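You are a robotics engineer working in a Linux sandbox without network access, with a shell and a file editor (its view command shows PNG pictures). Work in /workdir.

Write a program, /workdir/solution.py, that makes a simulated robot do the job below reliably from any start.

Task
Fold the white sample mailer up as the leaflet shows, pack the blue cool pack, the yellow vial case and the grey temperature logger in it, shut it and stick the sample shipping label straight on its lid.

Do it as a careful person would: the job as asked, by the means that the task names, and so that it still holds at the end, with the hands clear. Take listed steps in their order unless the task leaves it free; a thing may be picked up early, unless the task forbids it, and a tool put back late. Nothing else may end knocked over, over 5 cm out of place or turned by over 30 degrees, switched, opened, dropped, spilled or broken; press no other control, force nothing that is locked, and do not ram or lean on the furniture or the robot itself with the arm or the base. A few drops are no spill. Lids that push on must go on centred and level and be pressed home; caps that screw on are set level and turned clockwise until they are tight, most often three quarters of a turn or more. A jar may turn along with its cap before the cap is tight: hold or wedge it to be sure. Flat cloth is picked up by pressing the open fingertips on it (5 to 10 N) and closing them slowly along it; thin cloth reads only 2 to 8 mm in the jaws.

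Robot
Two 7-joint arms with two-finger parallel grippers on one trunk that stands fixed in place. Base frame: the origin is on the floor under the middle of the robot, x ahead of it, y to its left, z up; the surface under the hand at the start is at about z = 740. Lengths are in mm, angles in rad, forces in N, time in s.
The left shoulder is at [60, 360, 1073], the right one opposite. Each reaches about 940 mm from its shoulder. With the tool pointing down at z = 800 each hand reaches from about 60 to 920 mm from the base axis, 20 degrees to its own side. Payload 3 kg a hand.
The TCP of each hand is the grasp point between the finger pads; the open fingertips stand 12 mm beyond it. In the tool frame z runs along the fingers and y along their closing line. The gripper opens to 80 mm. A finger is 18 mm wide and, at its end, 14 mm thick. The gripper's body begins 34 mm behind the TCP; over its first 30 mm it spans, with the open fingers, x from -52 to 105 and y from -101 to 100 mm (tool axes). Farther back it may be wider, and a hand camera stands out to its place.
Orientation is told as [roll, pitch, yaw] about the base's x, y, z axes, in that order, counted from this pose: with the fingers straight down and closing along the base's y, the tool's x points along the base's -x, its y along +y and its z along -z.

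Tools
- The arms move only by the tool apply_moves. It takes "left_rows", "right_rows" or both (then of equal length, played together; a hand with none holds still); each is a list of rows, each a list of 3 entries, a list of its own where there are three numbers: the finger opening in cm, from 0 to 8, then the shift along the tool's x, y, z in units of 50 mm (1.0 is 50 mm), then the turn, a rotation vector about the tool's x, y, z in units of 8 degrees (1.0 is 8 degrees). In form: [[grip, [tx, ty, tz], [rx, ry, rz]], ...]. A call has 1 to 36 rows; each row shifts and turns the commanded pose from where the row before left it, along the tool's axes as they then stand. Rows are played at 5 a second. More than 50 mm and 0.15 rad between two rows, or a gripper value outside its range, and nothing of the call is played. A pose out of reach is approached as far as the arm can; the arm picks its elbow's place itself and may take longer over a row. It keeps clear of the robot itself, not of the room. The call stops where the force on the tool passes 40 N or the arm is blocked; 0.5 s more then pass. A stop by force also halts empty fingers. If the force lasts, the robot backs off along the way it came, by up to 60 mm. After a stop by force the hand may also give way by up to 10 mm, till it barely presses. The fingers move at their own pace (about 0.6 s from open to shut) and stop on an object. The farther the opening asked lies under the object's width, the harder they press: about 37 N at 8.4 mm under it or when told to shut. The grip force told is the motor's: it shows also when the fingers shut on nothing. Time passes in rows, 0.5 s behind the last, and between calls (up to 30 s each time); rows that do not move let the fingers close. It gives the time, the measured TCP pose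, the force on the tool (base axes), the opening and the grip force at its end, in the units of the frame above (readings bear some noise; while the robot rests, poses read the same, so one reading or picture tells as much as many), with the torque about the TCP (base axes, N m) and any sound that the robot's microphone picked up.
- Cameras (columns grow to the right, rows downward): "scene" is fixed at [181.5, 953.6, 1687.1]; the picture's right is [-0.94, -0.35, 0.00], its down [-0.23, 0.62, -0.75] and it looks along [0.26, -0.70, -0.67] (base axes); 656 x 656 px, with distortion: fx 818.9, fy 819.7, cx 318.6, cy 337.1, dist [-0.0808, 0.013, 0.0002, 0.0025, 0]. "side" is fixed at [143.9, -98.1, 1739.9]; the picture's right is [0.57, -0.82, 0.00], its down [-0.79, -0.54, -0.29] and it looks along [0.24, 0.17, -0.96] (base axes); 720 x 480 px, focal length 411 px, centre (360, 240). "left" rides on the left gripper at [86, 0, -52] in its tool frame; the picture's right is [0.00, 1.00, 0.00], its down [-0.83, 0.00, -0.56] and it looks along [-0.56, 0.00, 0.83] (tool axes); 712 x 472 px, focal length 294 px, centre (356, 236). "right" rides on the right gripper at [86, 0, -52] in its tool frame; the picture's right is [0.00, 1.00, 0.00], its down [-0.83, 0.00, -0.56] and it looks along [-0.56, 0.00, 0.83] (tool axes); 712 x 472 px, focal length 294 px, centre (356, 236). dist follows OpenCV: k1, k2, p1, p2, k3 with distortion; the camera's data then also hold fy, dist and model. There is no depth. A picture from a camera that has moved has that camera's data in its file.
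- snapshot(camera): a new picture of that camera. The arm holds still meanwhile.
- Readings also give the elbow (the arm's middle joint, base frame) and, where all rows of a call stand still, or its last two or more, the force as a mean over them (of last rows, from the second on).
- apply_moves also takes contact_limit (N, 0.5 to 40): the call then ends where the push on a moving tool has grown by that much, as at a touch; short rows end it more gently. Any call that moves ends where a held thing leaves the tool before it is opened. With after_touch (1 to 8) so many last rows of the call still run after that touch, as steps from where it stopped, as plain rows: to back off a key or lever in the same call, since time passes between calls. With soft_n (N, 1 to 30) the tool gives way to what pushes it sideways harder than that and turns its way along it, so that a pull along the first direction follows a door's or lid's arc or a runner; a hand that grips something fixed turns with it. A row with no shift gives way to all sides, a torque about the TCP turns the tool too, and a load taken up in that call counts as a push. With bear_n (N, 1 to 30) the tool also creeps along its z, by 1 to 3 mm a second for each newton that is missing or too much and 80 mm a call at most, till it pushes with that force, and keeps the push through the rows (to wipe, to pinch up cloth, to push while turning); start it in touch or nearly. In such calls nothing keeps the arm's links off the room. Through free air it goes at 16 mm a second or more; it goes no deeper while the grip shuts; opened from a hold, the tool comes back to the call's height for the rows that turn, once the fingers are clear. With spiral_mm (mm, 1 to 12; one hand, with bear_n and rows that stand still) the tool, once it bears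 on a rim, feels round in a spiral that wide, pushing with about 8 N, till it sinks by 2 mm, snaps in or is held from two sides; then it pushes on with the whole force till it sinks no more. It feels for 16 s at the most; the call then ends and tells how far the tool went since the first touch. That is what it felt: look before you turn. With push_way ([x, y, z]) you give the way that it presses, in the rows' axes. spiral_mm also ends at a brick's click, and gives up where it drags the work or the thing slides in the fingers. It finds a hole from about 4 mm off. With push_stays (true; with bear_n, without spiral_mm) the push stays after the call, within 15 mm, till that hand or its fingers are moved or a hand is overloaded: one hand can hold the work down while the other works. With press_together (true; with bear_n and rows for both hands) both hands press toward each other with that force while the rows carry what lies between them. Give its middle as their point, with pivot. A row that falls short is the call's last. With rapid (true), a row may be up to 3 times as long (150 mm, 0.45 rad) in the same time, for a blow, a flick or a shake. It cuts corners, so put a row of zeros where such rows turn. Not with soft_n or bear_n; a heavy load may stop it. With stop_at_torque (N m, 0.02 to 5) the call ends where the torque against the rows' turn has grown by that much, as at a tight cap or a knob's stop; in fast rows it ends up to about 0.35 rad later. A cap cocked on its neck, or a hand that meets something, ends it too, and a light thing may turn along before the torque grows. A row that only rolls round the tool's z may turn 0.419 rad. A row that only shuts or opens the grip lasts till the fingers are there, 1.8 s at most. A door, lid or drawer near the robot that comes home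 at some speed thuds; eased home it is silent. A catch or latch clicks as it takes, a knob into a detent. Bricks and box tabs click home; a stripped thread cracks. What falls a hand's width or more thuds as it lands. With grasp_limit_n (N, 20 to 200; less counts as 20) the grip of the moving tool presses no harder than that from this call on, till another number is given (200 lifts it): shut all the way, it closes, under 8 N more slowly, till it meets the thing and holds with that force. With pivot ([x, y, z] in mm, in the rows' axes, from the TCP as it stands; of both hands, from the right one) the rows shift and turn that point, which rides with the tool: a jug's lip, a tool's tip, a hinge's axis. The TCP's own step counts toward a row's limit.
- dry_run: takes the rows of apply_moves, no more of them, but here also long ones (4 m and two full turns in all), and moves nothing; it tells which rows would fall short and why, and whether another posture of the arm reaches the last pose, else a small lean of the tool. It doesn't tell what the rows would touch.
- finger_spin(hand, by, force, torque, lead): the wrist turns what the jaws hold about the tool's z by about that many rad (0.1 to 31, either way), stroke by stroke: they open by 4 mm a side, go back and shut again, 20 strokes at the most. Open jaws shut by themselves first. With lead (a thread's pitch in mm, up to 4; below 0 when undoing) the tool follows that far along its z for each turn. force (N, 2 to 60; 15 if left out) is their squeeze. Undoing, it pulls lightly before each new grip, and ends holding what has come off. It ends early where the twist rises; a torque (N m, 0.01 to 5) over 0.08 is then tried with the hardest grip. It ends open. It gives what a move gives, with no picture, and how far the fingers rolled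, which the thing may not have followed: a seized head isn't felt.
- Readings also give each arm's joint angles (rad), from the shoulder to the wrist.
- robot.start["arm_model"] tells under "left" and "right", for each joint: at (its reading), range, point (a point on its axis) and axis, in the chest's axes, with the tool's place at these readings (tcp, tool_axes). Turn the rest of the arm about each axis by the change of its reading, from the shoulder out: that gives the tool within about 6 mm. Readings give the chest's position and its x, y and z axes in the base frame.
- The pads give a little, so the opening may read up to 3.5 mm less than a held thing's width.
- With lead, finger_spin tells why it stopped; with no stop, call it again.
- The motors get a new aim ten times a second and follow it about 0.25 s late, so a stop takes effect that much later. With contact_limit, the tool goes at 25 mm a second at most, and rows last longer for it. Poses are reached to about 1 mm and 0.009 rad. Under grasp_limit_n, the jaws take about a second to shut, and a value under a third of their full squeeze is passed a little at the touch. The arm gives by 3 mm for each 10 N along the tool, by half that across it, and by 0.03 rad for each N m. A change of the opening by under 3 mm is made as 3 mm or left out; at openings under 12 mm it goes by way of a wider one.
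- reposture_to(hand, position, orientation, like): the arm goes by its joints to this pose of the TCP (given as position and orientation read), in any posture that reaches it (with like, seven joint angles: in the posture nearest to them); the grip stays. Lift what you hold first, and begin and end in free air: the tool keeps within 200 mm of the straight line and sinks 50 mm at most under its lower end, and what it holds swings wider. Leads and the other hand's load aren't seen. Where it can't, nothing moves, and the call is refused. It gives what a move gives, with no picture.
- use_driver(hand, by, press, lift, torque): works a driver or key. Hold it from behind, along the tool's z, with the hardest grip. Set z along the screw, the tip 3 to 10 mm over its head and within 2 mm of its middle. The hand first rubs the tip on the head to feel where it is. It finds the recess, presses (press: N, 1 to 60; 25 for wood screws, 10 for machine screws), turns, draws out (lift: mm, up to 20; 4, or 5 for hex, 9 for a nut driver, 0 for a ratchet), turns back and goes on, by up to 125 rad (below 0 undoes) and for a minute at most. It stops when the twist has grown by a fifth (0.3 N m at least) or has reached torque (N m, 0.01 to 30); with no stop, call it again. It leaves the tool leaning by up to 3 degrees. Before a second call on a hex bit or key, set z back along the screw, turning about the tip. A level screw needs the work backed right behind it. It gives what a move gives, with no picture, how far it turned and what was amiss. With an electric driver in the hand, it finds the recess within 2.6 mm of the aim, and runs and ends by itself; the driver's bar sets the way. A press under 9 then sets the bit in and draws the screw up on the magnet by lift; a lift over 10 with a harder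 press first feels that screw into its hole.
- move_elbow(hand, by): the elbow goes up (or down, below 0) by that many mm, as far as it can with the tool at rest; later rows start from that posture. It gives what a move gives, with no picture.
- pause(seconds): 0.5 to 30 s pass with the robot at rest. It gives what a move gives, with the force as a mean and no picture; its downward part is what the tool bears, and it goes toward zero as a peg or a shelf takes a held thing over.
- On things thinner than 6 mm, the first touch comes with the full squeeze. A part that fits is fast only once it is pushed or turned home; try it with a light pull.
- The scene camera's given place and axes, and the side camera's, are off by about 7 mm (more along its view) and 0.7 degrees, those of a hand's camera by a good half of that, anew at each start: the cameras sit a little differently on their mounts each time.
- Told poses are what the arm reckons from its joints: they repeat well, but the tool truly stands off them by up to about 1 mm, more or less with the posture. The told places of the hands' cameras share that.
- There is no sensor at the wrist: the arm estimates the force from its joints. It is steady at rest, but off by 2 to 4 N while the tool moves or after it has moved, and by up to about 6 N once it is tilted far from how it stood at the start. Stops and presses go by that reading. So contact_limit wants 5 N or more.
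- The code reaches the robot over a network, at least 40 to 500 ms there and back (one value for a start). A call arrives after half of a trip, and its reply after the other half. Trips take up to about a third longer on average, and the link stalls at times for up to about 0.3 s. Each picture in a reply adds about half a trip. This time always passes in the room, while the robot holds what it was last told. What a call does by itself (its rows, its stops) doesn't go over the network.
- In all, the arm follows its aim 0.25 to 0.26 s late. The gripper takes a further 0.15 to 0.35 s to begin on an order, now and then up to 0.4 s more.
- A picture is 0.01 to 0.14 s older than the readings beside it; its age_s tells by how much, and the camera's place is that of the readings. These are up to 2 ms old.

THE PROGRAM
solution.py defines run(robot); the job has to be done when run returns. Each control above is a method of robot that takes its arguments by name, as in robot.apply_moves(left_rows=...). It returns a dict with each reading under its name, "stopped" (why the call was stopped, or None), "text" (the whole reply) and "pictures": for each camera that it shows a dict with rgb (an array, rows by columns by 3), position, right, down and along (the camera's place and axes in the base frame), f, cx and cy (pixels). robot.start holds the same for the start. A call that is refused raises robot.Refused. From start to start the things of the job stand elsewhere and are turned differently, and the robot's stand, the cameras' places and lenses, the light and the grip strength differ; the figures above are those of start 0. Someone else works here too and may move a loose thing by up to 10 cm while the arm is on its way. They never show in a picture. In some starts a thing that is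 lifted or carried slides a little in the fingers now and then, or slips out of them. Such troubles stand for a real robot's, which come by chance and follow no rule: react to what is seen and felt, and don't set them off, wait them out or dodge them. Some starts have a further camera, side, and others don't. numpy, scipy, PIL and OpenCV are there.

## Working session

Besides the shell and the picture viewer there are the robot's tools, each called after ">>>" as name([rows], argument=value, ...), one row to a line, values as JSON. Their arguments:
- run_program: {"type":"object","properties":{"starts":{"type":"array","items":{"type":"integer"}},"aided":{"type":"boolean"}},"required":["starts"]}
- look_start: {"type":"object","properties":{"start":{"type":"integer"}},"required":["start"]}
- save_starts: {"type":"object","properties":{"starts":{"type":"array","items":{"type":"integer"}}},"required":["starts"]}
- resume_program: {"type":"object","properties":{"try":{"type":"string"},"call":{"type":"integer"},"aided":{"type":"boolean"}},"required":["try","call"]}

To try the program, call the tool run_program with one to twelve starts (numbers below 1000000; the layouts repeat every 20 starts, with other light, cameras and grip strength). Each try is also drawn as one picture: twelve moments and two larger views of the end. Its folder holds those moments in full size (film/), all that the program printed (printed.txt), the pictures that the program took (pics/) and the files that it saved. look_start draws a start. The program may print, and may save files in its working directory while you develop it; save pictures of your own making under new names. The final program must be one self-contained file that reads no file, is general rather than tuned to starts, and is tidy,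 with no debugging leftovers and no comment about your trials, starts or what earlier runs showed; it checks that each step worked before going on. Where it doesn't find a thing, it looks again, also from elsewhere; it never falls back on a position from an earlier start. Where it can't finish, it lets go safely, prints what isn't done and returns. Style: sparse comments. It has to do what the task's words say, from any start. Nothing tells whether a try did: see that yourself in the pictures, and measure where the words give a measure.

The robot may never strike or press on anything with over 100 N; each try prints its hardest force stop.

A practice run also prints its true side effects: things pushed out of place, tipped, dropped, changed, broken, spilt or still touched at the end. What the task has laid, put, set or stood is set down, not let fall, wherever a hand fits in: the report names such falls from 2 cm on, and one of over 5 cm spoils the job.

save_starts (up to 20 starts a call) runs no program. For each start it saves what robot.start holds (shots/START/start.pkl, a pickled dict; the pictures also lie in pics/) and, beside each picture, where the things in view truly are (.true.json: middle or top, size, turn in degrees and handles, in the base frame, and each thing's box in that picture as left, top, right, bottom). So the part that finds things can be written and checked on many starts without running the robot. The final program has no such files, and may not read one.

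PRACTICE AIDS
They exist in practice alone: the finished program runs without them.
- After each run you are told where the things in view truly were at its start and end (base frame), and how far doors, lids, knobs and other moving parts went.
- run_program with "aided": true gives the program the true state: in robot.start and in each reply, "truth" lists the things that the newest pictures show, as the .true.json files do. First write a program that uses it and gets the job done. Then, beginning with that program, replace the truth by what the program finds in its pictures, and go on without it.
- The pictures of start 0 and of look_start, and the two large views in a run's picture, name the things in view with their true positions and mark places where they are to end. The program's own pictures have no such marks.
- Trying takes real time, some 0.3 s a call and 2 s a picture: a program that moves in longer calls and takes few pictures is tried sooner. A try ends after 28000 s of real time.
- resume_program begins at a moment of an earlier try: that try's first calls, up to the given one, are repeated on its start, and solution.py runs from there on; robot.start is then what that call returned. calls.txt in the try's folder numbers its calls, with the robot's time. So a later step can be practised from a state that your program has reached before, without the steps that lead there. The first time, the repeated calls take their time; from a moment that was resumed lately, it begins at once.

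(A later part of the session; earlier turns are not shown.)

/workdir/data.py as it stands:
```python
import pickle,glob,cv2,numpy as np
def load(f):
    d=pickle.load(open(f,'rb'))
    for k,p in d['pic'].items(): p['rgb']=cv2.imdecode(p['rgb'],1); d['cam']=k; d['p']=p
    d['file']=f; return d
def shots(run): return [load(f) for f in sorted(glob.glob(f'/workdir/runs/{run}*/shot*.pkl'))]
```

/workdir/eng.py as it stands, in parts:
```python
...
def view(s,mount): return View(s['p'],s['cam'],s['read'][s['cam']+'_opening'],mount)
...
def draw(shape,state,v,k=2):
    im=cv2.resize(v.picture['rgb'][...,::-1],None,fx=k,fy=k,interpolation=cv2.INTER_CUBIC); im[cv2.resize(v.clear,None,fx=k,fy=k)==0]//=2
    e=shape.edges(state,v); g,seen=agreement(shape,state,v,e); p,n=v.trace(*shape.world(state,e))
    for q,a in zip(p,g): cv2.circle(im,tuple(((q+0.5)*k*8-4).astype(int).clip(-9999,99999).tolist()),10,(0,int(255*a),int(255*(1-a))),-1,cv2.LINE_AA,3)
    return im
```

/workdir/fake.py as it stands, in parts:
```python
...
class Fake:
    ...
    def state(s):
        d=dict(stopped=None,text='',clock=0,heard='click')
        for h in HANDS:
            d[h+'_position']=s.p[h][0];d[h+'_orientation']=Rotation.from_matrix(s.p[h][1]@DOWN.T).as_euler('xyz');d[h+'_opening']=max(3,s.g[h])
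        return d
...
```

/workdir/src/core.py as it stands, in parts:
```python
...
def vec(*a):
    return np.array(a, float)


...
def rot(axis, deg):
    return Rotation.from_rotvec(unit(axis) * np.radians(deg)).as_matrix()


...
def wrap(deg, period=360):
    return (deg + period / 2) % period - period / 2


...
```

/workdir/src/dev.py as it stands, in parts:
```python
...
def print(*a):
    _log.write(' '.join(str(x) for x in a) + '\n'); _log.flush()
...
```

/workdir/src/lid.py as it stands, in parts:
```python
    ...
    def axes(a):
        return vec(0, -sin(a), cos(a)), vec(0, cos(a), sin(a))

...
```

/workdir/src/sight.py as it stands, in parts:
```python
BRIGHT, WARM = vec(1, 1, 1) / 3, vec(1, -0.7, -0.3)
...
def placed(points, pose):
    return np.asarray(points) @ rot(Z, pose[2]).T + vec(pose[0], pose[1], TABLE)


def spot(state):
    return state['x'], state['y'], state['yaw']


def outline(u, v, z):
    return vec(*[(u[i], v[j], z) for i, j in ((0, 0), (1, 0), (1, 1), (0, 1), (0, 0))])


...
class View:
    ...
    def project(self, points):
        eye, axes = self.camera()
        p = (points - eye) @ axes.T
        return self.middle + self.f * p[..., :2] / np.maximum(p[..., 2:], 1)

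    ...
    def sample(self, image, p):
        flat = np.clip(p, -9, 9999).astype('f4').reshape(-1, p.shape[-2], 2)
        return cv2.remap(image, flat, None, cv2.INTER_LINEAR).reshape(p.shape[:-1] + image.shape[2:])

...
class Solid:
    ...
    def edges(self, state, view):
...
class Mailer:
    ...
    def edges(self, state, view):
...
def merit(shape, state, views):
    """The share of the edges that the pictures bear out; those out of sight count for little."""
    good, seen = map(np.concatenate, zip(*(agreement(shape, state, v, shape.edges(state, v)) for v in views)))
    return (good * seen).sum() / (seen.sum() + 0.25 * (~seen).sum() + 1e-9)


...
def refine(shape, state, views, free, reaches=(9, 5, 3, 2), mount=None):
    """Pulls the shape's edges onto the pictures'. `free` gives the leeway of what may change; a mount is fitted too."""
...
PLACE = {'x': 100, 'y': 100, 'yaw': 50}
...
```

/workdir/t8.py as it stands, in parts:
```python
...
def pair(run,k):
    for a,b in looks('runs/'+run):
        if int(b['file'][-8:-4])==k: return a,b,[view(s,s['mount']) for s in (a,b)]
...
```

View /workdir/v/m.png

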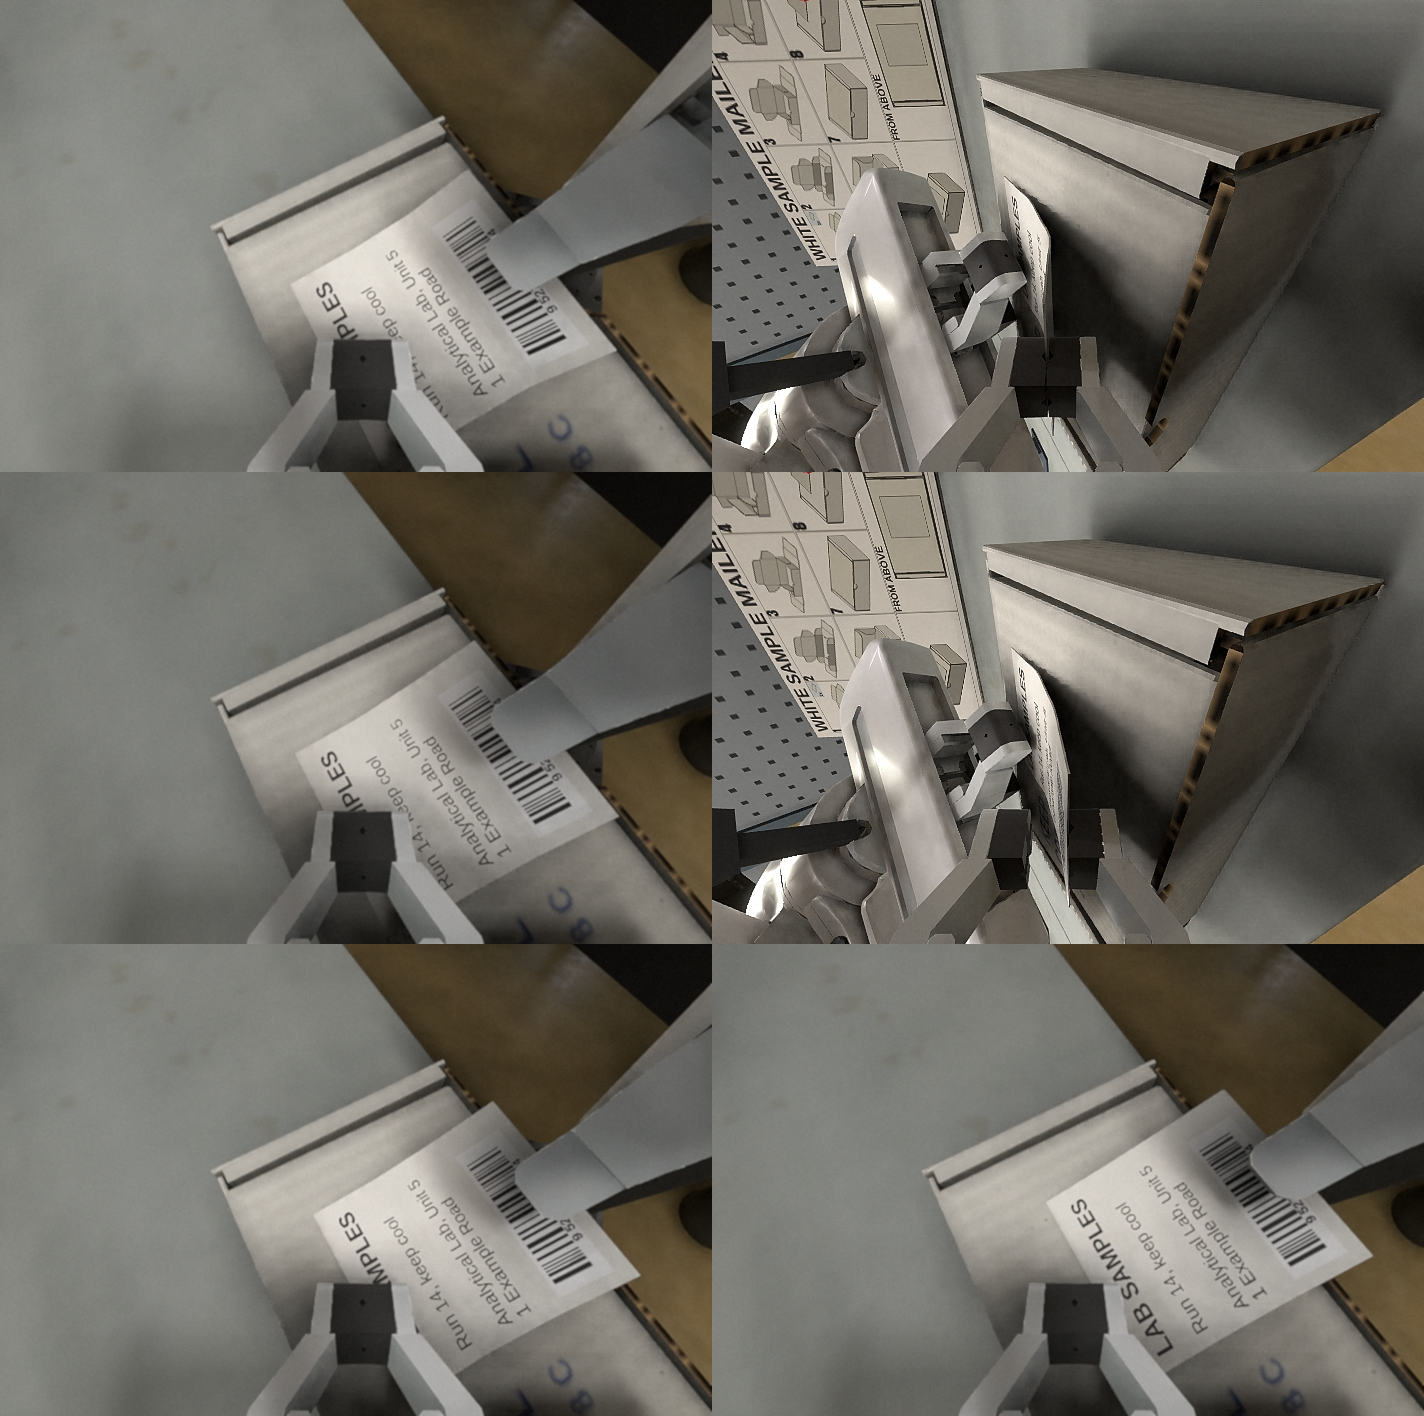

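```bash
cd /workdir; cat src/sight.py src/fit.py
```

```text
BRIGHT, WARM = vec(1, 1, 1) / 3, vec(1, -0.7, -0.3)
BLUE, YELLOW, GREEN = vec(-1, 0, 1), vec(0.5, 0.5, -1), vec(-1.2, 2, -0.8)


def placed(points, pose):
    return np.asarray(points) @ rot(Z, pose[2]).T + vec(pose[0], pose[1], TABLE)


def spot(state):
    return state['x'], state['y'], state['yaw']


def outline(u, v, z):
    return vec(*[(u[i], v[j], z) for i, j in ((0, 0), (1, 0), (1, 1), (0, 1), (0, 0))])


def along(line, step):
    """Evenly spread spots on a polyline, each with the line's direction there."""
    spots, ways = [], []
    for a, b in zip(line, line[1:]):
        n = max(1, int(np.linalg.norm(b - a) / step))
        spots += [a + (b - a) * (k + 0.5) / n for k in range(n)]
        ways += [unit(b - a)] * n
    return vec(*spots), vec(*ways)


class View:
    """A hand camera's picture, as the logarithm of its colours, with the fingers masked."""

    def __init__(self, picture, hand, opening, mount):
        self.hand, self.picture, self.mount = hand, picture, mount
        self.log = np.log(cv2.GaussianBlur(picture['rgb'].astype('f4'), (0, 0), 0.8) + 6)
        self.f, self.middle = picture['f'], vec(picture['cx'], picture['cy']) - 0.5
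        self.clear = np.zeros(self.log.shape[:2], 'u1')
        self.clear[3:-3, 3:-3] = 1
        to_camera = vec((0, 1, 0), (-0.83, 0, -0.56), (-0.56, 0, 0.83))
        for s in (-1, 1):
            finger = vec(*[(x, s * (opening / 2 + y), z) for x in (-16, 16) for y, z in ((-7, 19), (20, 19), (-7, -45), (38, -45), (34, -20))])
            p = (finger - vec(86, 0, -52)) @ to_camera.T
            cv2.fillConvexPoly(self.clear, cv2.convexHull((self.middle + self.f * p[:, :2] / p[:, 2:]).astype('i4')), 0)

    def camera(self):
        axes, mount = vec(*[self.picture[k] for k in ('right', 'down', 'along')]), self.mount[self.hand]
        return self.picture['position'] + mount[:3] @ axes, Rotation.from_rotvec(np.radians(mount[3:])).as_matrix() @ axes

    def project(self, points):
        eye, axes = self.camera()
        p = (points - eye) @ axes.T
        return self.middle + self.f * p[..., :2] / np.maximum(p[..., 2:], 1)

    def trace(self, points, ways):
        """Where edge spots fall in the picture, and the unit normals there that point off their face."""
        p = self.project(points)
        t = self.project(points + ways) - p
        return p, t[..., ::-1] * (-1, 1) / (np.linalg.norm(t, axis=-1, keepdims=True) + 1e-9)

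    def sample(self, image, p):
        flat = np.clip(p, -9, 9999).astype('f4').reshape(-1, p.shape[-2], 2)
        return cv2.remap(image, flat, None, cv2.INTER_LINEAR).reshape(p.shape[:-1] + image.shape[2:])

    def step(self, p, normal, reach):
        """The colour inside less the colour outside, or zero where the picture doesn't show both."""
        inside, outside = p - reach * normal, p + reach * normal
        seen = self.sample(self.clear, inside) * self.sample(self.clear, outside)
        return (self.sample(self.log, inside) - self.sample(self.log, outside)) * seen[..., None], seen


class Edges(NamedTuple):
    """Spots on edges that run anticlockwise round their face, as the camera sees it."""
    part: np.ndarray
    spots: np.ndarray
    ways: np.ndarray
    signed: np.ndarray
    unsigned: np.ndarray

    def only(self, keep):
        return Edges(*(field[keep] for field in self))

    def response(self, step):
        return (step * self.signed).sum(-1) + self.unsigned * np.abs(step @ BRIGHT)


class Solid:
    """A rigid thing: a coloured box by its three ranges, outlines on it, and the size and colour of a patch on its top."""

    def __init__(self, ranges=None, colour=None, marks=(), patch=None):
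        self.ranges, self.colour, self.marks, self.patch = ranges, colour, marks, patch

    def edges(self, state, view):
        lines = list(self.marks)
        if self.colour is not None:
            eye = (view.camera()[0] - placed(0 * Z, spot(state))) @ rot(Z, state['yaw'])
            rim = outline(*self.ranges[:2], 0)
            for a, b in zip(rim, rim[1:]):
                z = 1 if np.cross(b - a, eye - a)[2] < -0.12 * eye[2] * np.linalg.norm(b - a) else self.ranges[2][1] - 1
                lines.append((vec(0.94 * a + 0.06 * b, 0.06 * a + 0.94 * b) + z * Z, self.colour))
        fields = []
        for line, colour in lines:
            spots, ways = along(line, max(np.ptp(line, axis=0).max() / 25, 5))
            fields.append((np.zeros(len(spots), int), spots, ways, np.tile(colour, (len(spots), 1)), np.zeros(len(spots))))
        return Edges(*map(np.concatenate, zip(*fields)))

    def world(self, state, edges):
        return placed(edges.spots, spot(state)), edges.ways @ rot(Z, state['yaw']).T


ITEMS = {'cool pack': Solid(((-40.5, 40.5), (-24, 24), (0, 17)), 2 * BLUE, patch=(45, BLUE)),
         'vial case': Solid(((-35.5, 35.5), (-22.5, 22.5), (0, 18)), 2 * YELLOW, patch=(45, YELLOW)),
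         'logger': Solid(((-32.5, 32.5), (-17.5, 17.5), (0, 16)), -3 * BRIGHT, [(outline((-26, 7), (-3, 11.5), 16), 2 * BRIGHT)], (12, GREEN))}
FEEDER = Solid(((-58, 58), (-12, 99), (0, 75)), -2 * BRIGHT, [(outline((-35, 35), (-40, 40), 75), 3 * BRIGHT)], (55, BRIGHT))
LEAFLET = Solid(marks=[(vec((-210, 75, 150), (-210, 0, 2), (210, 0, 2), (210, 75, 150)), 9 * WARM + BRIGHT)])
BENCH = Solid(marks=[(vec((-480, 0, 0), (480, 0, 0)), vec(-1, 0, 3))])


def mailer_panels():
    """Each panel's parent, the two ends of its crease and its cut edges, on the flat blank."""
    panels = {'base': (None, None, []),
              'front': ('base', [(EAR_U, -HINGE_V), (-EAR_U, -HINGE_V)], [[(s * 11, -113.5), (s * EAR_U, -113.5)] for s in (-1, 1)]),
              'back': ('base', [(-EAR_U, HINGE_V), (EAR_U, HINGE_V)], []),
              'lid': ('back', [(-82, 114.4), (82, 114.4)], []),
              'tuck': ('lid', [(-77, 224.1), (77, 224.1)], [[(s * u, v) for u, v in TUCK] for s in (-1, 1)])}
    for h, s in SIDE.items():
        def panel(parent, u, v0, v1, *cuts):
            return parent, [(s * u, v) for v in sorted((v0, v1))[::-s]], [[(s * a, b) for a, b in cut] for cut in cuts]
        for wall, t in (('front', -1), ('back', 1)):
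            panels[f'{h} {wall} ear'] = panel(wall, EAR_U, t * 59.5, t * 112, [(u, t * v) for u, v in EAR])
        panels[h + ' wall'] = panel('base', HINGE_U, -HINGE_V, HINGE_V, *[[(HINGE_U, t * 57.5), (151.3, t * 57.5)] for t in (-1, 1)])
        panels[h + ' top'] = panel(h + ' wall', 151.3, -54, 54)
        panels[h + ' inner'] = panel(h + ' top', 158.2, -53.5, 53.5, [(158.2, -53.5), (213.3, -50.5), (213.3, 50.5), (158.2, 53.5)])
        panels[h + ' wing'] = panel('lid', 82, 116, 217, WING)
    return panels


EAR = [(EAR_U, 59.5), (142, 59.5), (142, 96), (117, 112), (EAR_U, 112)]
WING = [(82, 116), (100, 124), (115, 140), (131, 165), (131, 200), (82, 217)]
TUCK = [(77, 224.1), (77, 255), (71, 269.5), (57, 275.5), (0, 275.5)]


class Mailer:
    """The mailer as panels on creases; a state gives its place and each crease's angle."""

    def __init__(self):
        self.panels = mailer_panels()
        self.names = list(self.panels)
        lift = lambda line: np.column_stack([line, np.full(len(line), CARD)])
        self.crease = {n: lift(crease) for n, (parent, crease, _) in self.panels.items() if parent}
        self.hull, rows = {}, []
        for k, (name, (parent, _, cuts)) in enumerate(self.panels.items()):
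            lines = [(lift(cut), -1) for cut in cuts]
            lines += [(line, self.names.index(n)) for n, line in self.crease.items() if name in (n, self.panels[n][0])]
            outline = np.vstack([line for line, _ in lines])
            self.hull[name] = lift(cv2.convexHull(outline[:, :2].astype('f4'))[:, 0])
            for line, joint in lines:
                spots, ways = along(line, 7)
                ways *= np.sign(np.cross(spots - outline.mean(0), ways)[:, 2:])
                rows.append((np.full(len(spots), k), np.full(len(spots), joint), spots, ways))
        self.part, self.joint, self.spots, self.ways = map(np.concatenate, zip(*rows))

    def frames(self, state):
        turn, shift = [rot(Z, state['yaw'])], [vec(state['x'], state['y'], TABLE)]
        for name, (a, b) in self.crease.items():
            parent, fold = self.names.index(self.panels[name][0]), rot(b - a, state[name])
            shift.append(shift[parent] + turn[parent] @ (a - fold @ a))
            turn.append(turn[parent] @ fold)
        return vec(*turn), vec(*shift)

    def world(self, state, edges):
        turn, shift = self.frames(state)
        return np.einsum('nij,nj->ni', turn[edges.part], edges.spots) + shift[edges.part], np.einsum('nij,nj->ni', turn[edges.part], edges.ways)

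    def depth(self, state, eye, points):
        """For each point and panel, how far behind the point the sight line meets the panel."""
        behind = []
        for hull, turn, shift in zip(self.hull.values(), *self.frames(state)):
            start, ray = (eye - shift) @ turn, (points - eye) @ turn
            t = (CARD - start[2]) / (ray[:, 2] + 1e-9)
            hit = (start + t[:, None] * ray)[:, None] - hull
            inside = (np.cross(np.roll(hull, -1, 0) - hull, hit)[..., 2] > 0).all(1) & (t > 0)
            behind.append(np.where(inside, (t - 1) * np.linalg.norm(ray, axis=1), np.inf))
        return vec(*behind).T

    def edges(self, state, view):
        eye = view.camera()[0]
        turn, shift = self.frames(state)
        ray = np.einsum('kj,kji->ki', eye - shift, turn)[self.part] - self.spots
        ray /= np.linalg.norm(ray, axis=1, keepdims=True)
        face, out, cut = np.sign(ray[:, 2:]), np.cross(self.ways, Z), self.joint < 0
        fold = np.where(cut, 0, vec(0, *[state[n] for n in self.crease])[self.joint])
        mitre = CARD * np.tan(np.radians(np.clip(fold, -90, 90) / 2))[:, None] * out
        core = cut & ((ray * out).sum(1) > 0.35)
        near = Edges(self.part, self.spots + face * (CARD * Z - mitre), face * self.ways, core[:, None] * BRIGHT * 3, ~core * 4.0)
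        far = Edges(self.part, self.spots - face * CARD * Z, -face * self.ways, core[:, None] * BRIGHT * 3, 0.0 * core)
        edges = Edges(*map(np.concatenate, zip(near.only(cut | (np.abs(fold) > 25)), far.only(core))))
        points, ways = self.world(state, edges)
        side = np.cross(ways, eye - points)
        side /= np.linalg.norm(side, axis=1, keepdims=True)
        own = np.arange(len(self.names)) == edges.part[:, None]
        inner, outer = self.depth(state, eye, points - 2 * side), self.depth(state, eye, points + 4 * side)
        walled = [k for k, name in enumerate(self.names) if 'ear' in name and state[name.split()[0] + ' inner'] > 60]
        hidden = ((np.minimum(inner, outer) < -4) & ~own).any(1) | np.isin(edges.part, walled)
        rim = np.isinf(outer).all(1) & np.isfinite(inner).any(1)
        return edges._replace(signed=edges.signed + rim[:, None] * WARM * 9).only(~hidden)


def agreement(shape, state, view, edges, slack=1):
    """How well each edge spot is borne out by the picture, from 0 to 1, and whether it is in sight."""
    p, normal = view.trace(*shape.world(state, edges))
    step, seen = view.step(p + span(-slack, slack, 1)[:, None, None] * normal, normal, 1.5)
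    return np.tanh(np.clip(edges.response(step).max(0) * 1.6, 0, None)), seen.min(0) > 0


def merit(shape, state, views):
    """The share of the edges that the pictures bear out; those out of sight count for little."""
    good, seen = map(np.concatenate, zip(*(agreement(shape, state, v, shape.edges(state, v)) for v in views)))
    return (good * seen).sum() / (seen.sum() + 0.25 * (~seen).sum() + 1e-9)


def search(shape, state, views, reach, yaws, pitch, best):
    """The likeliest places of a shape within `reach` of the state's, for some changes of its turn."""
    xs, ys = (np.arange(-(r // pitch), r // pitch + 1) * pitch for r in reach)
    shifts = np.stack(np.meshgrid(xs, ys, [0], indexing='ij'), -1).reshape(-1, 1, 3)
    score, centre = np.zeros((len(yaws), len(shifts))), vec(state['x'], state['y'], 0)
    for view in views:
        edges = shape.edges(state, view)
        edges = edges.only(slice(None, None, len(edges.part) // 130 + 1))
        points, ways = shape.world(state, edges)
        wide = np.clip(0.8 * pitch * view.f / np.linalg.norm(points.mean(0) - view.camera()[0]), 2.5, 9)
        for k, yaw in enumerate(yaws):
            R = rot(Z, yaw)
            step, seen = view.step(*view.trace((points - centre) @ R.T + centre + shifts, ways @ R.T), wide)
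            score[k] += (np.tanh(edges.response(step)) - 0.25 * seen).mean(1)
    score = score.reshape(len(yaws), len(xs), len(ys))
    peaks = np.argwhere(score == maximum_filter(score, 5))
    peaks = peaks[np.argsort(-score[tuple(peaks.T)])[:best]]
    return [{**state, 'x': state['x'] + xs[i], 'y': state['y'] + ys[j], 'yaw': state['yaw'] + yaws[k]} for k, i, j in peaks]


def refine(shape, state, views, free, reaches=(9, 5, 3, 2), mount=None):
    """Pulls the shape's edges onto the pictures'. `free` gives the leeway of what may change; a mount is fitted too."""
    hands = HANDS if mount else ()
    leeway = vec(*free.values(), *[4, 4, 7, 0.5, 0.5, 0.5] * len(hands))
    x = vec(*[state[k] for k in free], *[m for h in hands for m in mount[h]])
    prior = np.where(np.arange(len(x)) < len(free), x, 0)

    def take(x):
        for k, h in enumerate(hands):
            mount[h] = x[len(free):].reshape(-1, 6)[k]
        return {**state, **dict(zip(free, x))}

    for reach in reaches:
        now, matches = take(x), []
        for view in views:
            edges = shape.edges(now, view)
            p, normal = view.trace(*shape.world(now, edges))
            offsets = np.arange(-reach - 0.5, reach + 1, 0.5)
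            step, seen = view.step(p + offsets[:, None, None] * normal, normal, 1.2)
            response = edges.response(step)
            peak = np.pad((response[1:-1] >= response[2:]) & (response[1:-1] > response[:-2]), ((1, 1), (0, 0)))
            worth = peak * np.tanh(2 * response) * np.exp(-0.7 * (offsets[:, None] / reach) ** 2)
            weight = worth.max(0) * seen.min(0)
            matches.append((view, edges, p + offsets[worth.argmax(0), None] * normal, normal, weight * (weight > 0.15)))

        def misses(x):
            now = take(x)
            return np.concatenate([((v.project(shape.world(now, e)[0]) - goal) * n).sum(1) for v, e, goal, n, _ in matches])

        base, miss = np.concatenate([m[-1] for m in matches]), misses(x)
        J = vec(*[(misses(x + 0.05 * e) - miss) / 0.05 for e in np.eye(len(x))]).T
        change = 0 * x
        for scale in reach * vec(1, 0.6, 0.4, 0.3, 0.3):
            w = 0.1 * base / (1 + ((miss + J @ change) / scale) ** 2) ** 2
            change = np.linalg.solve(J.T @ (w[:, None] * J) + np.diag(leeway ** -2), (prior - x) / leeway ** 2 - J.T @ (w * miss))
        x = x + change
    return take(x)


PLACE = {'x': 100, 'y': 100, 'yaw': 50}


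def locate(shape, state, views, reach, yaws, pitch=7, best=6):
    found = [refine(shape, s, views, PLACE) for s in [state] + search(shape, state, views, reach, yaws, pitch, best)]
    return max(((merit(shape, s, views), s) for s in found), key=lambda pair: pair[0])


def patches(shape, view, edge):
    """The places on the bench where a solid's patch of colour stands out most."""
    (size, colour), pitch = shape.patch, 4
    spots = np.stack(np.meshgrid(np.arange(edge, edge + 500, pitch), np.arange(-650, 650, pitch), [TABLE + shape.ranges[2][1]]), -1)[:, :, 0]
    p, n = view.project(spots), size // pitch | 1
    tint, seen = view.sample(view.log, p) @ colour, view.sample(view.clear, p).astype(float)
    mean = lambda n: cv2.blur(tint * seen, (n, n)) / (cv2.blur(seen, (n, n)) + 0.05)
    score = seen * (mean(n) - mean(3 * n))
    peaks = (score == maximum_filter(score, 15)) & (score > 0.15)
    return spots[peaks][np.argsort(-score[peaks])[:3], :2]


def discover(shape, views, edge):
    """A solid's likeliest place in any one of the pictures, with its merit."""
    found = [locate(shape, dict(x=x, y=y, yaw=0), [view], (24, 24), np.arange(0, 360, 12), 6, 2) for view in views for x, y in patches(shape, view, edge)]
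    return max(found, key=lambda pair: pair[0], default=(0, None))


MAILER = Mailer()


def evidence(state, views):
    """Edges that the pictures bear out count for a state, the others against it; crowded spots share their vote."""
    total = 0
    for view in views:
        edges = MAILER.edges(state, view)
        good, seen = agreement(MAILER, state, view, edges, 3)
        p = view.project(MAILER.world(state, edges)[0])
        crowd = np.clip(1.5 - cdist(p, p) / 5, 0, 1).sum(1)
        total += ((good - 0.55) * seen / crowd).sum()
    return total


def fit_mailer(old, views, expected, reach, turn):
    """The mailer's place and angles, some creases having been moved toward the expected ones, with their merit."""
    guesses = [{**old, **expected}, old][:1 + bool(expected)]
    found = [locate(MAILER, guess, views, (reach, reach), span(-turn, turn, 4), 7 if reach > 30 else 4, 2 + reach // 40)[1] for guess in guesses]
    state = max(found, key=partial(evidence, views=views))
    for name, angle in expected.items():
        best = max((state[name], angle, *range(0, 120, 4)), key=lambda a: evidence({**state, name: a}, views) + 4 * (a == angle))
        state = {**state, name: best}
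    state = refine(MAILER, state, views, {**PLACE, **{name: 6 if name in expected else 2 for name in MAILER.crease}}, (5, 3, 2, 2))
    return merit(MAILER, state, views), state


def lies_in(box, shape, views):
    """Whether an item's patch of colour shows over the mailer's floor."""
    for view in views:
        for x, y in patches(shape, view, box['x'] - 150):
            u, v, _ = vec(x - box['x'], y - box['y'], 0) @ rot(Z, box['yaw'])
            if abs(u) < 85 and abs(v) < 55:
                return True
    return False
```

```bash
cd /workdir; grep -A48 "STEP 16" runs/061_start4/log.txt | tail -30 | sed 's/| box/box/; s/ bw=.*\( l=[0-9]*\).*/\1/' | cut -c1-150; cat t8.py | head -30; sed -n 1,40p eng.py
```

```text
[412 t=1031 ease:277] l[11.3 30.6 96.9] e[-0.4 -0.7 -2.7] F[ 2 -1  1] g0 box [-2.1  1.1  1. ] y0.4 t0 l=91
[413 t=1036 stick_label:1375] l[-279.9  -19.6  222.2] e[ 0.1  0.4 -0.1] F[0 2 0] g80 box [-2.1  1.1  1. ] y0.4 t0 lfe=90 low=90 lwt=90 l=91 rbe=90 rfe
[414 t=1039 stick_label:1379] r[20.9 12.5 81.2] e[ 0.9  0.5 -0.1] F[0 0 0] g0 box [-2.1  1.1  1. ] y0.4 t0 l=91
[415 t=1041 stick_label:1380] r[20.5 13.8 72.5] e[0.5 1.8 3.2] F[1 0 6] g0 box [-2.1  1.1  1. ] y0.4 t0 l=92
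[416 t=1042 stick_label:1381] r[20.5 12.8 82.1] e[0.5 0.8 0.8] F[ 0  0 -1] g0 box [-2.1  1.1  1. ] y0.4 t0 l=92
[417 t=1044 stick_label:1379] r[20.6 12.8 82. ] e[0.6 0.8 0.7] F[0 0 0] g36 box [-2.1  1.1  1. ] y0.4 t0 l=92
[418 t=1046 stick_label:1380] r[20.3 12.9 72.4] e[0.3 0.9 3.1] F[ 1 -3  6] g36 box [-2.1  1.1  1. ] y0.4 t0 l=92
[419 t=1047 stick_label:1381] r[20.4 13.  81.3] e[0.4 1.  0. ] F[0 0 0] g36 box [-2.1  1.1  1. ] y0.4 t0 l=92
[420 t=1048 stick_label:1379] r[20.5 -7.4 81.4] e[0.5 0.6 0.1] F[ 1 -1  0] g16 box [-2.1  1.1  1. ] y0.4 t0 l=92
[421 t=1050 stick_label:1380] r[20.4 -6.2 71.4] e[0.4 1.8 2.1] F[ 3 -2  4] g0 box [-2.1  1.1  1. ] y0.4 t0 l=92
[422 t=1052 stick_label:1381] r[20.8 -7.6 81.5] e[0.8 0.4 0.2] F[ 2 -2 -1] g0 box [-2.1  1.1  1. ] y0.4 t0 l=92
[423 t=1053 stick_label:1379] r[20.7 -6.8 81.7] e[0.7 1.2 0.4] F[ 1 -1 -1] g36 box [-2.1  1.1  1. ] y0.4 t0 l=92
[424 t=1055 stick_label:1380] r[20.4 -6.6 71.7] e[0.4 1.4 2.4] F[ 0 -2  3] g36 box [-2.1  1.1  1. ] y0.4 t0 l=92
[425 t=1056 stick_label:1381] r[20.6 -6.6 81.6] e[0.6 1.4 0.3] F[ 1 -1 -2] g36 box [-2.1  1.1  1. ] y0.4 t0 l=92
[426 t=1057 stick_label:1379] r[ 20.5 -26.6  81.1] e[ 0.5  1.4 -0.2] F[ 1 -1 -1] g16 box [-2.1  1.1  1. ] y0.4 t0 l=92
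[427 t=1059 stick_label:1380] r[ 20.1 -26.7  70.9] e[0.1 1.3 1.6] F[ 1 -1  2] g0 box [-2.1  1.1  1. ] y0.4 t0 l=92
[428 t=1060 stick_label:1381] r[ 20.3 -26.7  81.2] e[ 0.3  1.3 -0.1] F[1 0 0] g0 box [-2.1  1.1  1. ] y0.4 t0 l=92
[429 t=1062 stick_label:1379] r[ 20.3 -26.7  81.3] e[0.3 1.3 0. ] F[ 1 -1  0] g36 box [-2.1  1.1  1. ] y0.4 t0 l=92
[430 t=1064 stick_label:1380] r[ 19.9 -27.   70.8] e[-0.1  1.   1.5] F[ 0 -1  3] g36 box [-2.1  1.1  1. ] y0.4 t0 l=92
[431 t=1065 stick_label:1381] r[ 20.7 -26.8  81.1] e[ 0.7  1.2 -0.2] F[0 0 0] g36 box [-2.1  1.1  1. ] y0.4 t0 l=92
[432 t=1067 stick_label:1379] r[20.6 31.6 81.6] e[0.6 1.6 0.3] F[-1 -1  1] g6 box [-2.1  1.1  1. ] y0.4 t0 l=92
[433 t=1069 stick_label:1380] r[20.8 31.2 73.4] e[0.8 1.2 4.1] F[ 0 -2  7] g0 box [-2.1  1.1  1. ] y0.4 t0 l=92
[434 t=1070 stick_label:1381] r[20.  31.4 81.8] e[0.  1.4 0.5] F[0 0 0] g0 box [-2.1  1.1  1. ] y0.4 t0 l=92
[435 t=1072 stick_label:1379] r[20.  31.4 81.8] e[0.  1.4 0.5] F[0 0 0] g36 box [-2.1  1.1  1. ] y0.4 t0 l=92
[436 t=1073 stick_label:1380] r[20.  31.2 73.4] e[0.  1.2 4.1] F[ 1 -3  9] g36 box [-2.2  2.1  1. ] y0.4 t0 l=92
[437 t=1074 stick_label:1381] r[20.2 31.1 81.7] e[0.2 1.1 0.4] F[-1  0  0] g36 box [-2.2  2.1  1. ] y0.4 t0 l=92
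[438 t=1078 both_sides:682] l[-138.3  -21.2  212.2] e[0.6 0.3 0.6] F[0 3 1] g80 r[139.5 -20.9 211.6] e[0.5 0.6 0. ] F[ 0  0 -1] g80 box [-2.2  2.1  1.
  = 0.77 [551.9 167.2 -91.4] l=96 err [-1.8  1.1] 0.4 lw:76/99 rw:77/93 vial case logger cool pack
  # after cool pack: [-40.9   2.1  11. ] y90 t0 vial case: [45.3 -1.8 12. ] y90 t0 logger: [ 3.3 -3.8 11. ] y90 t0 label: [19.2  0.6 59. ] y-1 t2
DONE
from t6 import *
def pair(run,k):
    for a,b in looks('runs/'+run):
        if int(b['file'][-8:-4])==k: return a,b,[view(s,s['mount']) for s in (a,b)]
if __name__=='__main__':
    for run in ('061_start4','061_start11','061_start1'):
        print(run,[(int(b['file'][-8:-4]),''.join(w[:2] for w in a['step'].split() if w!='the')) for a,b in looks('runs/'+run)][4:])
from data import *
exec(open('/workdir/src/core.py').read()+open('/workdir/src/sight.py').read())
np.set_printoptions(precision=2,suppress=True,linewidth=200)
M=Mailer(); FLAT={n:0.0 for n in M.crease}
def view(s,mount): return View(s['p'],s['cam'],s['read'][s['cam']+'_opening'],mount)
def tpose(t): return dict(x=t['centre'][0],y=t['centre'][1],yaw=t['yaw'])
def draw(shape,state,v,k=2):
    im=cv2.resize(v.picture['rgb'][...,::-1],None,fx=k,fy=k,interpolation=cv2.INTER_CUBIC); im[cv2.resize(v.clear,None,fx=k,fy=k)==0]//=2
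    e=shape.edges(state,v); g,seen=agreement(shape,state,v,e); p,n=v.trace(*shape.world(state,e))
    for q,a in zip(p,g): cv2.circle(im,tuple(((q+0.5)*k*8-4).astype(int).clip(-9999,99999).tolist()),10,(0,int(255*a),int(255*(1-a))),-1,cv2.LINE_AA,3)
    return im
```

```bash
cd /workdir; cat data.py | head -20; cat > t10.py <<'E'
from eng import *
import glob,time
class Sheet(Solid):
    def world(self, state, edges):
        (origin, axes), R = state['plane'], rot(Z, state['yaw'])
        return origin + (edges.spots @ R.T + (state['x'], state['y'], 0)) @ axes.T, edges.ways @ (axes @ R).T
LABEL = Sheet(marks=[(outline((-35, 35), (-40, 40), 0), 5 * BRIGHT)])
def find_label(views, origin, axes):
    found=[refine(LABEL, dict(x=x, y=y, yaw=a, plane=(origin, axes)), views, PLACE) for x,y,a in [(0,0,0)]+[(x,y,a) for x in (-5,5) for y in (-5,5) for a in (-6,6)]]
    return max(((merit(LABEL, s, views), s) for s in found), key=lambda pair: pair[0])
if __name__=='__main__':
  ims=[]
  for run,ns,kind in (('061_start1',[403],0),('061_start4',[403],0),('064_start1',[403],0),('064_start1',[422],1),('064_start1',[425],1),('066_start1',[410],1),('065_start1',[397],1),('061_start4',[439,440],1),('061_start4',[393,394],1),('061_start1',[434,435],1)):
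    S=[load(f'runs/{run}/shot{n:04d}.pkl') for n in ns]; V=[view(s,s['mount']) for s in S]; f=S[0]['frame'] if len(ns)==1 else spot(S[0]['box']); A=rot(Z,f[2]); O=vec(f[0],f[1],740)
    o,a=(O+A@vec(160,0,117.5),A@rot(X,-37)) if kind==0 else (O+A@vec(20,0,59.5),A@rot(X,2))
    t0=time.time(); w,s=find_label(V,o,a); t=S[0]['truth']['sample shipping label']
    print(run,ns,f'{w:.2f}',vec(*spot(s)),'true',(t['centre']-o)@a,wrap(t['yaw']-f[2]),f'{time.time()-t0:.1f}s')
    im=draw(LABEL,s,V[0]); c=(V[0].project(o)*2).astype(int); im=cv2.copyMakeBorder(im,300,300,300,300,0); ims.append(cv2.resize(im[c[1]:c[1]+600,c[0]:c[0]+600],(380,380),interpolation=cv2.INTER_AREA))
  cv2.imwrite('v/m.png',np.vstack([np.hstack(ims[:5]),np.hstack(ims[5:10])]))
E
python3 t10.py
```

```text
import pickle,glob,cv2,numpy as np
def load(f):
    d=pickle.load(open(f,'rb'))
    for k,p in d['pic'].items(): p['rgb']=cv2.imdecode(p['rgb'],1); d['cam']=k; d['p']=p
    d['file']=f; return d
def shots(run): return [load(f) for f in sorted(glob.glob(f'/workdir/runs/{run}*/shot*.pkl'))]
061_start1 [403] 0.94 [-0.66 -0.07  0.72] true [-1.63  0.23  0.8 ] 0.5507473375719769 0.0s
061_start4 [403] 0.92 [ 0.18  0.5  -1.66] true [-0.08  1.21  0.29] -0.5806368289865134 0.0s
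064_start1 [403] 0.92 [-1.2  -1.07 -0.77] true [-1.66 -0.57  0.2 ] 0.5507473375719769 0.0s
064_start1 [422] 0.61 [-1.61 -0.7   0.09] true [-0.72 -0.84 -0.47] -0.4492526624280231 0.0s
064_start1 [425] 0.61 [-1.49 -0.76  0.07] true [-0.72 -0.84 -0.47] -0.4492526624280231 0.0s
066_start1 [410] 0.54 [ 1.5  -8.21  2.44] true [ -1.17 -18.44  11.15] -0.4492526624280231 0.0s
065_start1 [397] 0.40 [-0.74 -0.12  4.06] true [ -0.6  -35.38  13.74] -0.4492526624280231 0.0s
061_start4 [439, 440] 0.81 [ -1.15 -11.57  -1.38] true [-1.13  1.63 -0.56] -0.5806368289865134 0.1s
061_start4 [393, 394] 0.36 [-14.22  14.43  -0.19] true [340.93 154.68  10.11] -10.821705998955366 0.1s
061_start1 [434, 435] 0.40 [ 16.52 -11.7    6.4 ] true [ 90.7  -53.38 121.44] -13.034046324246475 0.1s
```

View /workdir/v/m.png

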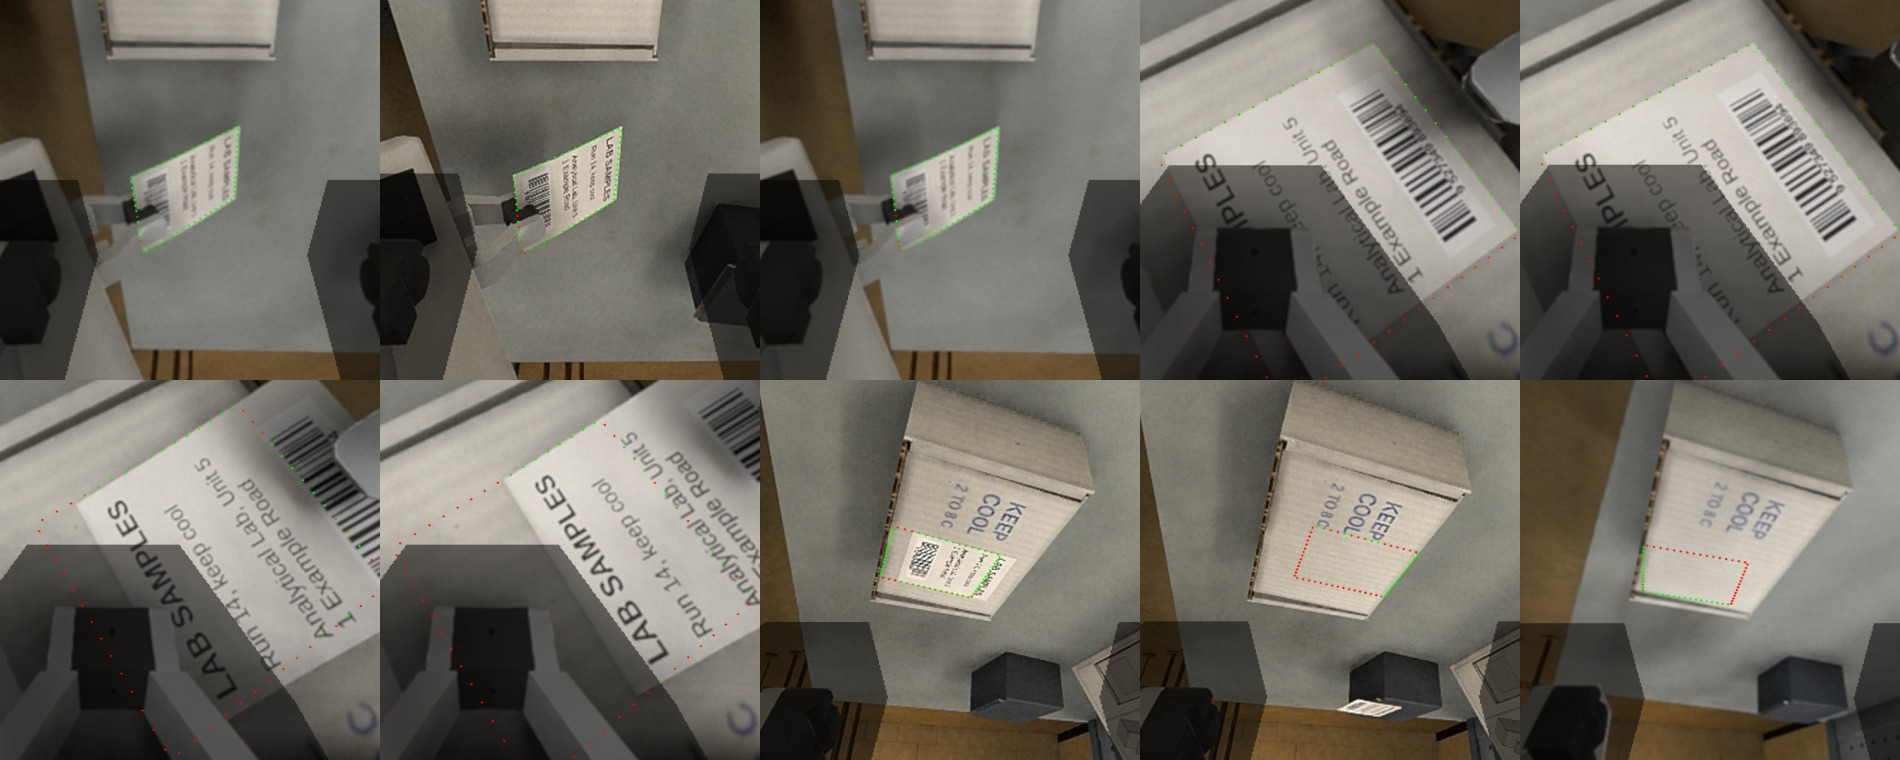

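```bash
cd /workdir; cat > t11.py <<'E'
from t10 import *
def ink(view, points):
    p = view.project(points)
    light, seen = view.sample(view.log, p) @ BRIGHT, view.sample(view.clear, p)
    dark = cv2.morphologyEx(light, cv2.MORPH_BLACKHAT, np.ones((7, 7))) > 0.15
    return (dark * seen).sum() / (seen.sum() + 1), seen.mean()
for run,ns in (('064_start1',[422,425]),('066_start1',[410]),('065_start1',[397,400]),('061_start4',[439,440,393,394]),('061_start1',[434,435,428,429,393,394])):
  for n in ns:
    s=load(f'runs/{run}/shot{n:04d}.pkl'); v=view(s,s['mount']); f=spot(s['box']); o=[]
    for v0,v1 in ((15,38),(-38,-10)):
        g=np.stack(np.meshgrid(np.arange(-8,48.),np.arange(v0,v1),[59.5]),-1)[:,:,0]; o+=ink(v,placed(g,f))
    print(run,n,s['cam'],vec(*o))
E
python3 t11.py; cat src/lid.py | sed -n '/^def shut_lid/,$p'
```

```text
064_start1 422 left [0.13 0.08 0.24 1.  ]
064_start1 425 left [0.13 0.08 0.23 1.  ]
066_start1 410 left [0.   0.07 0.12 1.  ]
065_start1 397 left [0.   0.07 0.08 1.  ]
065_start1 400 left [0.   0.07 0.02 1.  ]
061_start4 439 left [0.2  1.   0.12 1.  ]
061_start4 440 right [0.26 1.   0.15 1.  ]
061_start4 393 left [0. 1. 0. 1.]
061_start4 394 right [0. 1. 0. 1.]
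061_start1 434 left [0. 1. 0. 1.]
061_start1 435 right [0. 1. 0. 1.]
061_start1 428 left [0. 1. 0. 1.]
061_start1 429 right [0.01 1.   0.   1.  ]
061_start1 393 left [0. 1. 0. 1.]
061_start1 394 right [0. 1. 0. 1.]
def shut_lid(cell):
    """Tips the lid forward, squeezes its flap under it to pass behind the front wall, and presses it home."""
    def axes(a):
        return vec(0, -sin(a), cos(a)), vec(0, cos(a), sin(a))

    def pushing(a, gap, r, lean=0):
        (up, out), R = axes(a), tool(0, lean, -90)
        return at(LID_HINGE + r * up + CARD * out, R, gap, y=np.sign(R[1, 1]) * gap / 2)

    def tucking(a, tuck, reach, lean=25):
        (up, out), (down, ahead), R = axes(a), axes(a + tuck), tool(0, lean, -90)
        front = 110 * up + reach * down + CARD * ahead
        gap = (CARD - front @ out) / (axes(lean)[1] @ out)
        return at(LID_HINGE + front, R, gap, y=-np.sign(R[1, 1]) * gap / 2)

    start = cell.box['lid'] + cell.box['back'] - 90
    cell.go({'left': [wall_top('left', 90, 150, 60), wall_top('left', 0, 72, 60)], 'right': at((150, -60, 260), tool(0), 80)})
    cell.go({'left': wall_top('left', 0, 60, 60)}, 12)
    cell.bear('left', 16)
    cell.go({'right': raised(pushing(start - 8, 80, 97), 80)})
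    cell.sync('right')
    cell.go({'right': pushing(start - 8, 80, 97)}, 100)
    cell.go({'right': [pushing(a, 80, 97) for a in span(start, 56, 12)]}, 40)
    cell.go({'right': [pushing(56, gap, 97) for gap in (70, 60, 50, 44)]}, 25)
    for stage in ((56, 65, 34, 0), (56, 80, 34, 8), (56, 95, 34, 16), (57, 116, 34), (62, 117, 33), (67, 113, 31), (72, 105, 27)):
        cell.attempt({'right': tucking(*stage)}, 20)
    cell.attempt({'right': pushing(73, 70, 85, 25)}, 30)
    for stage in ((78, 70, 88, 16), (84, 70, 90, 10), (90, 70, 92, 10), (92, 70, 94, 10)):
        cell.attempt({'right': pushing(*stage)}, 15)
    cell.attempt({'right': raised(pushing(90, 70, 96, 10), -7)}, 10)
    cell.robot.pause(seconds=9)
    cell.ease('right', 30)
    cell.ease('left')
    cell.go({'left': wall_top('left', 90, 150, 60), 'right': raised(cell.pose('right'), 100)}, 100)
```

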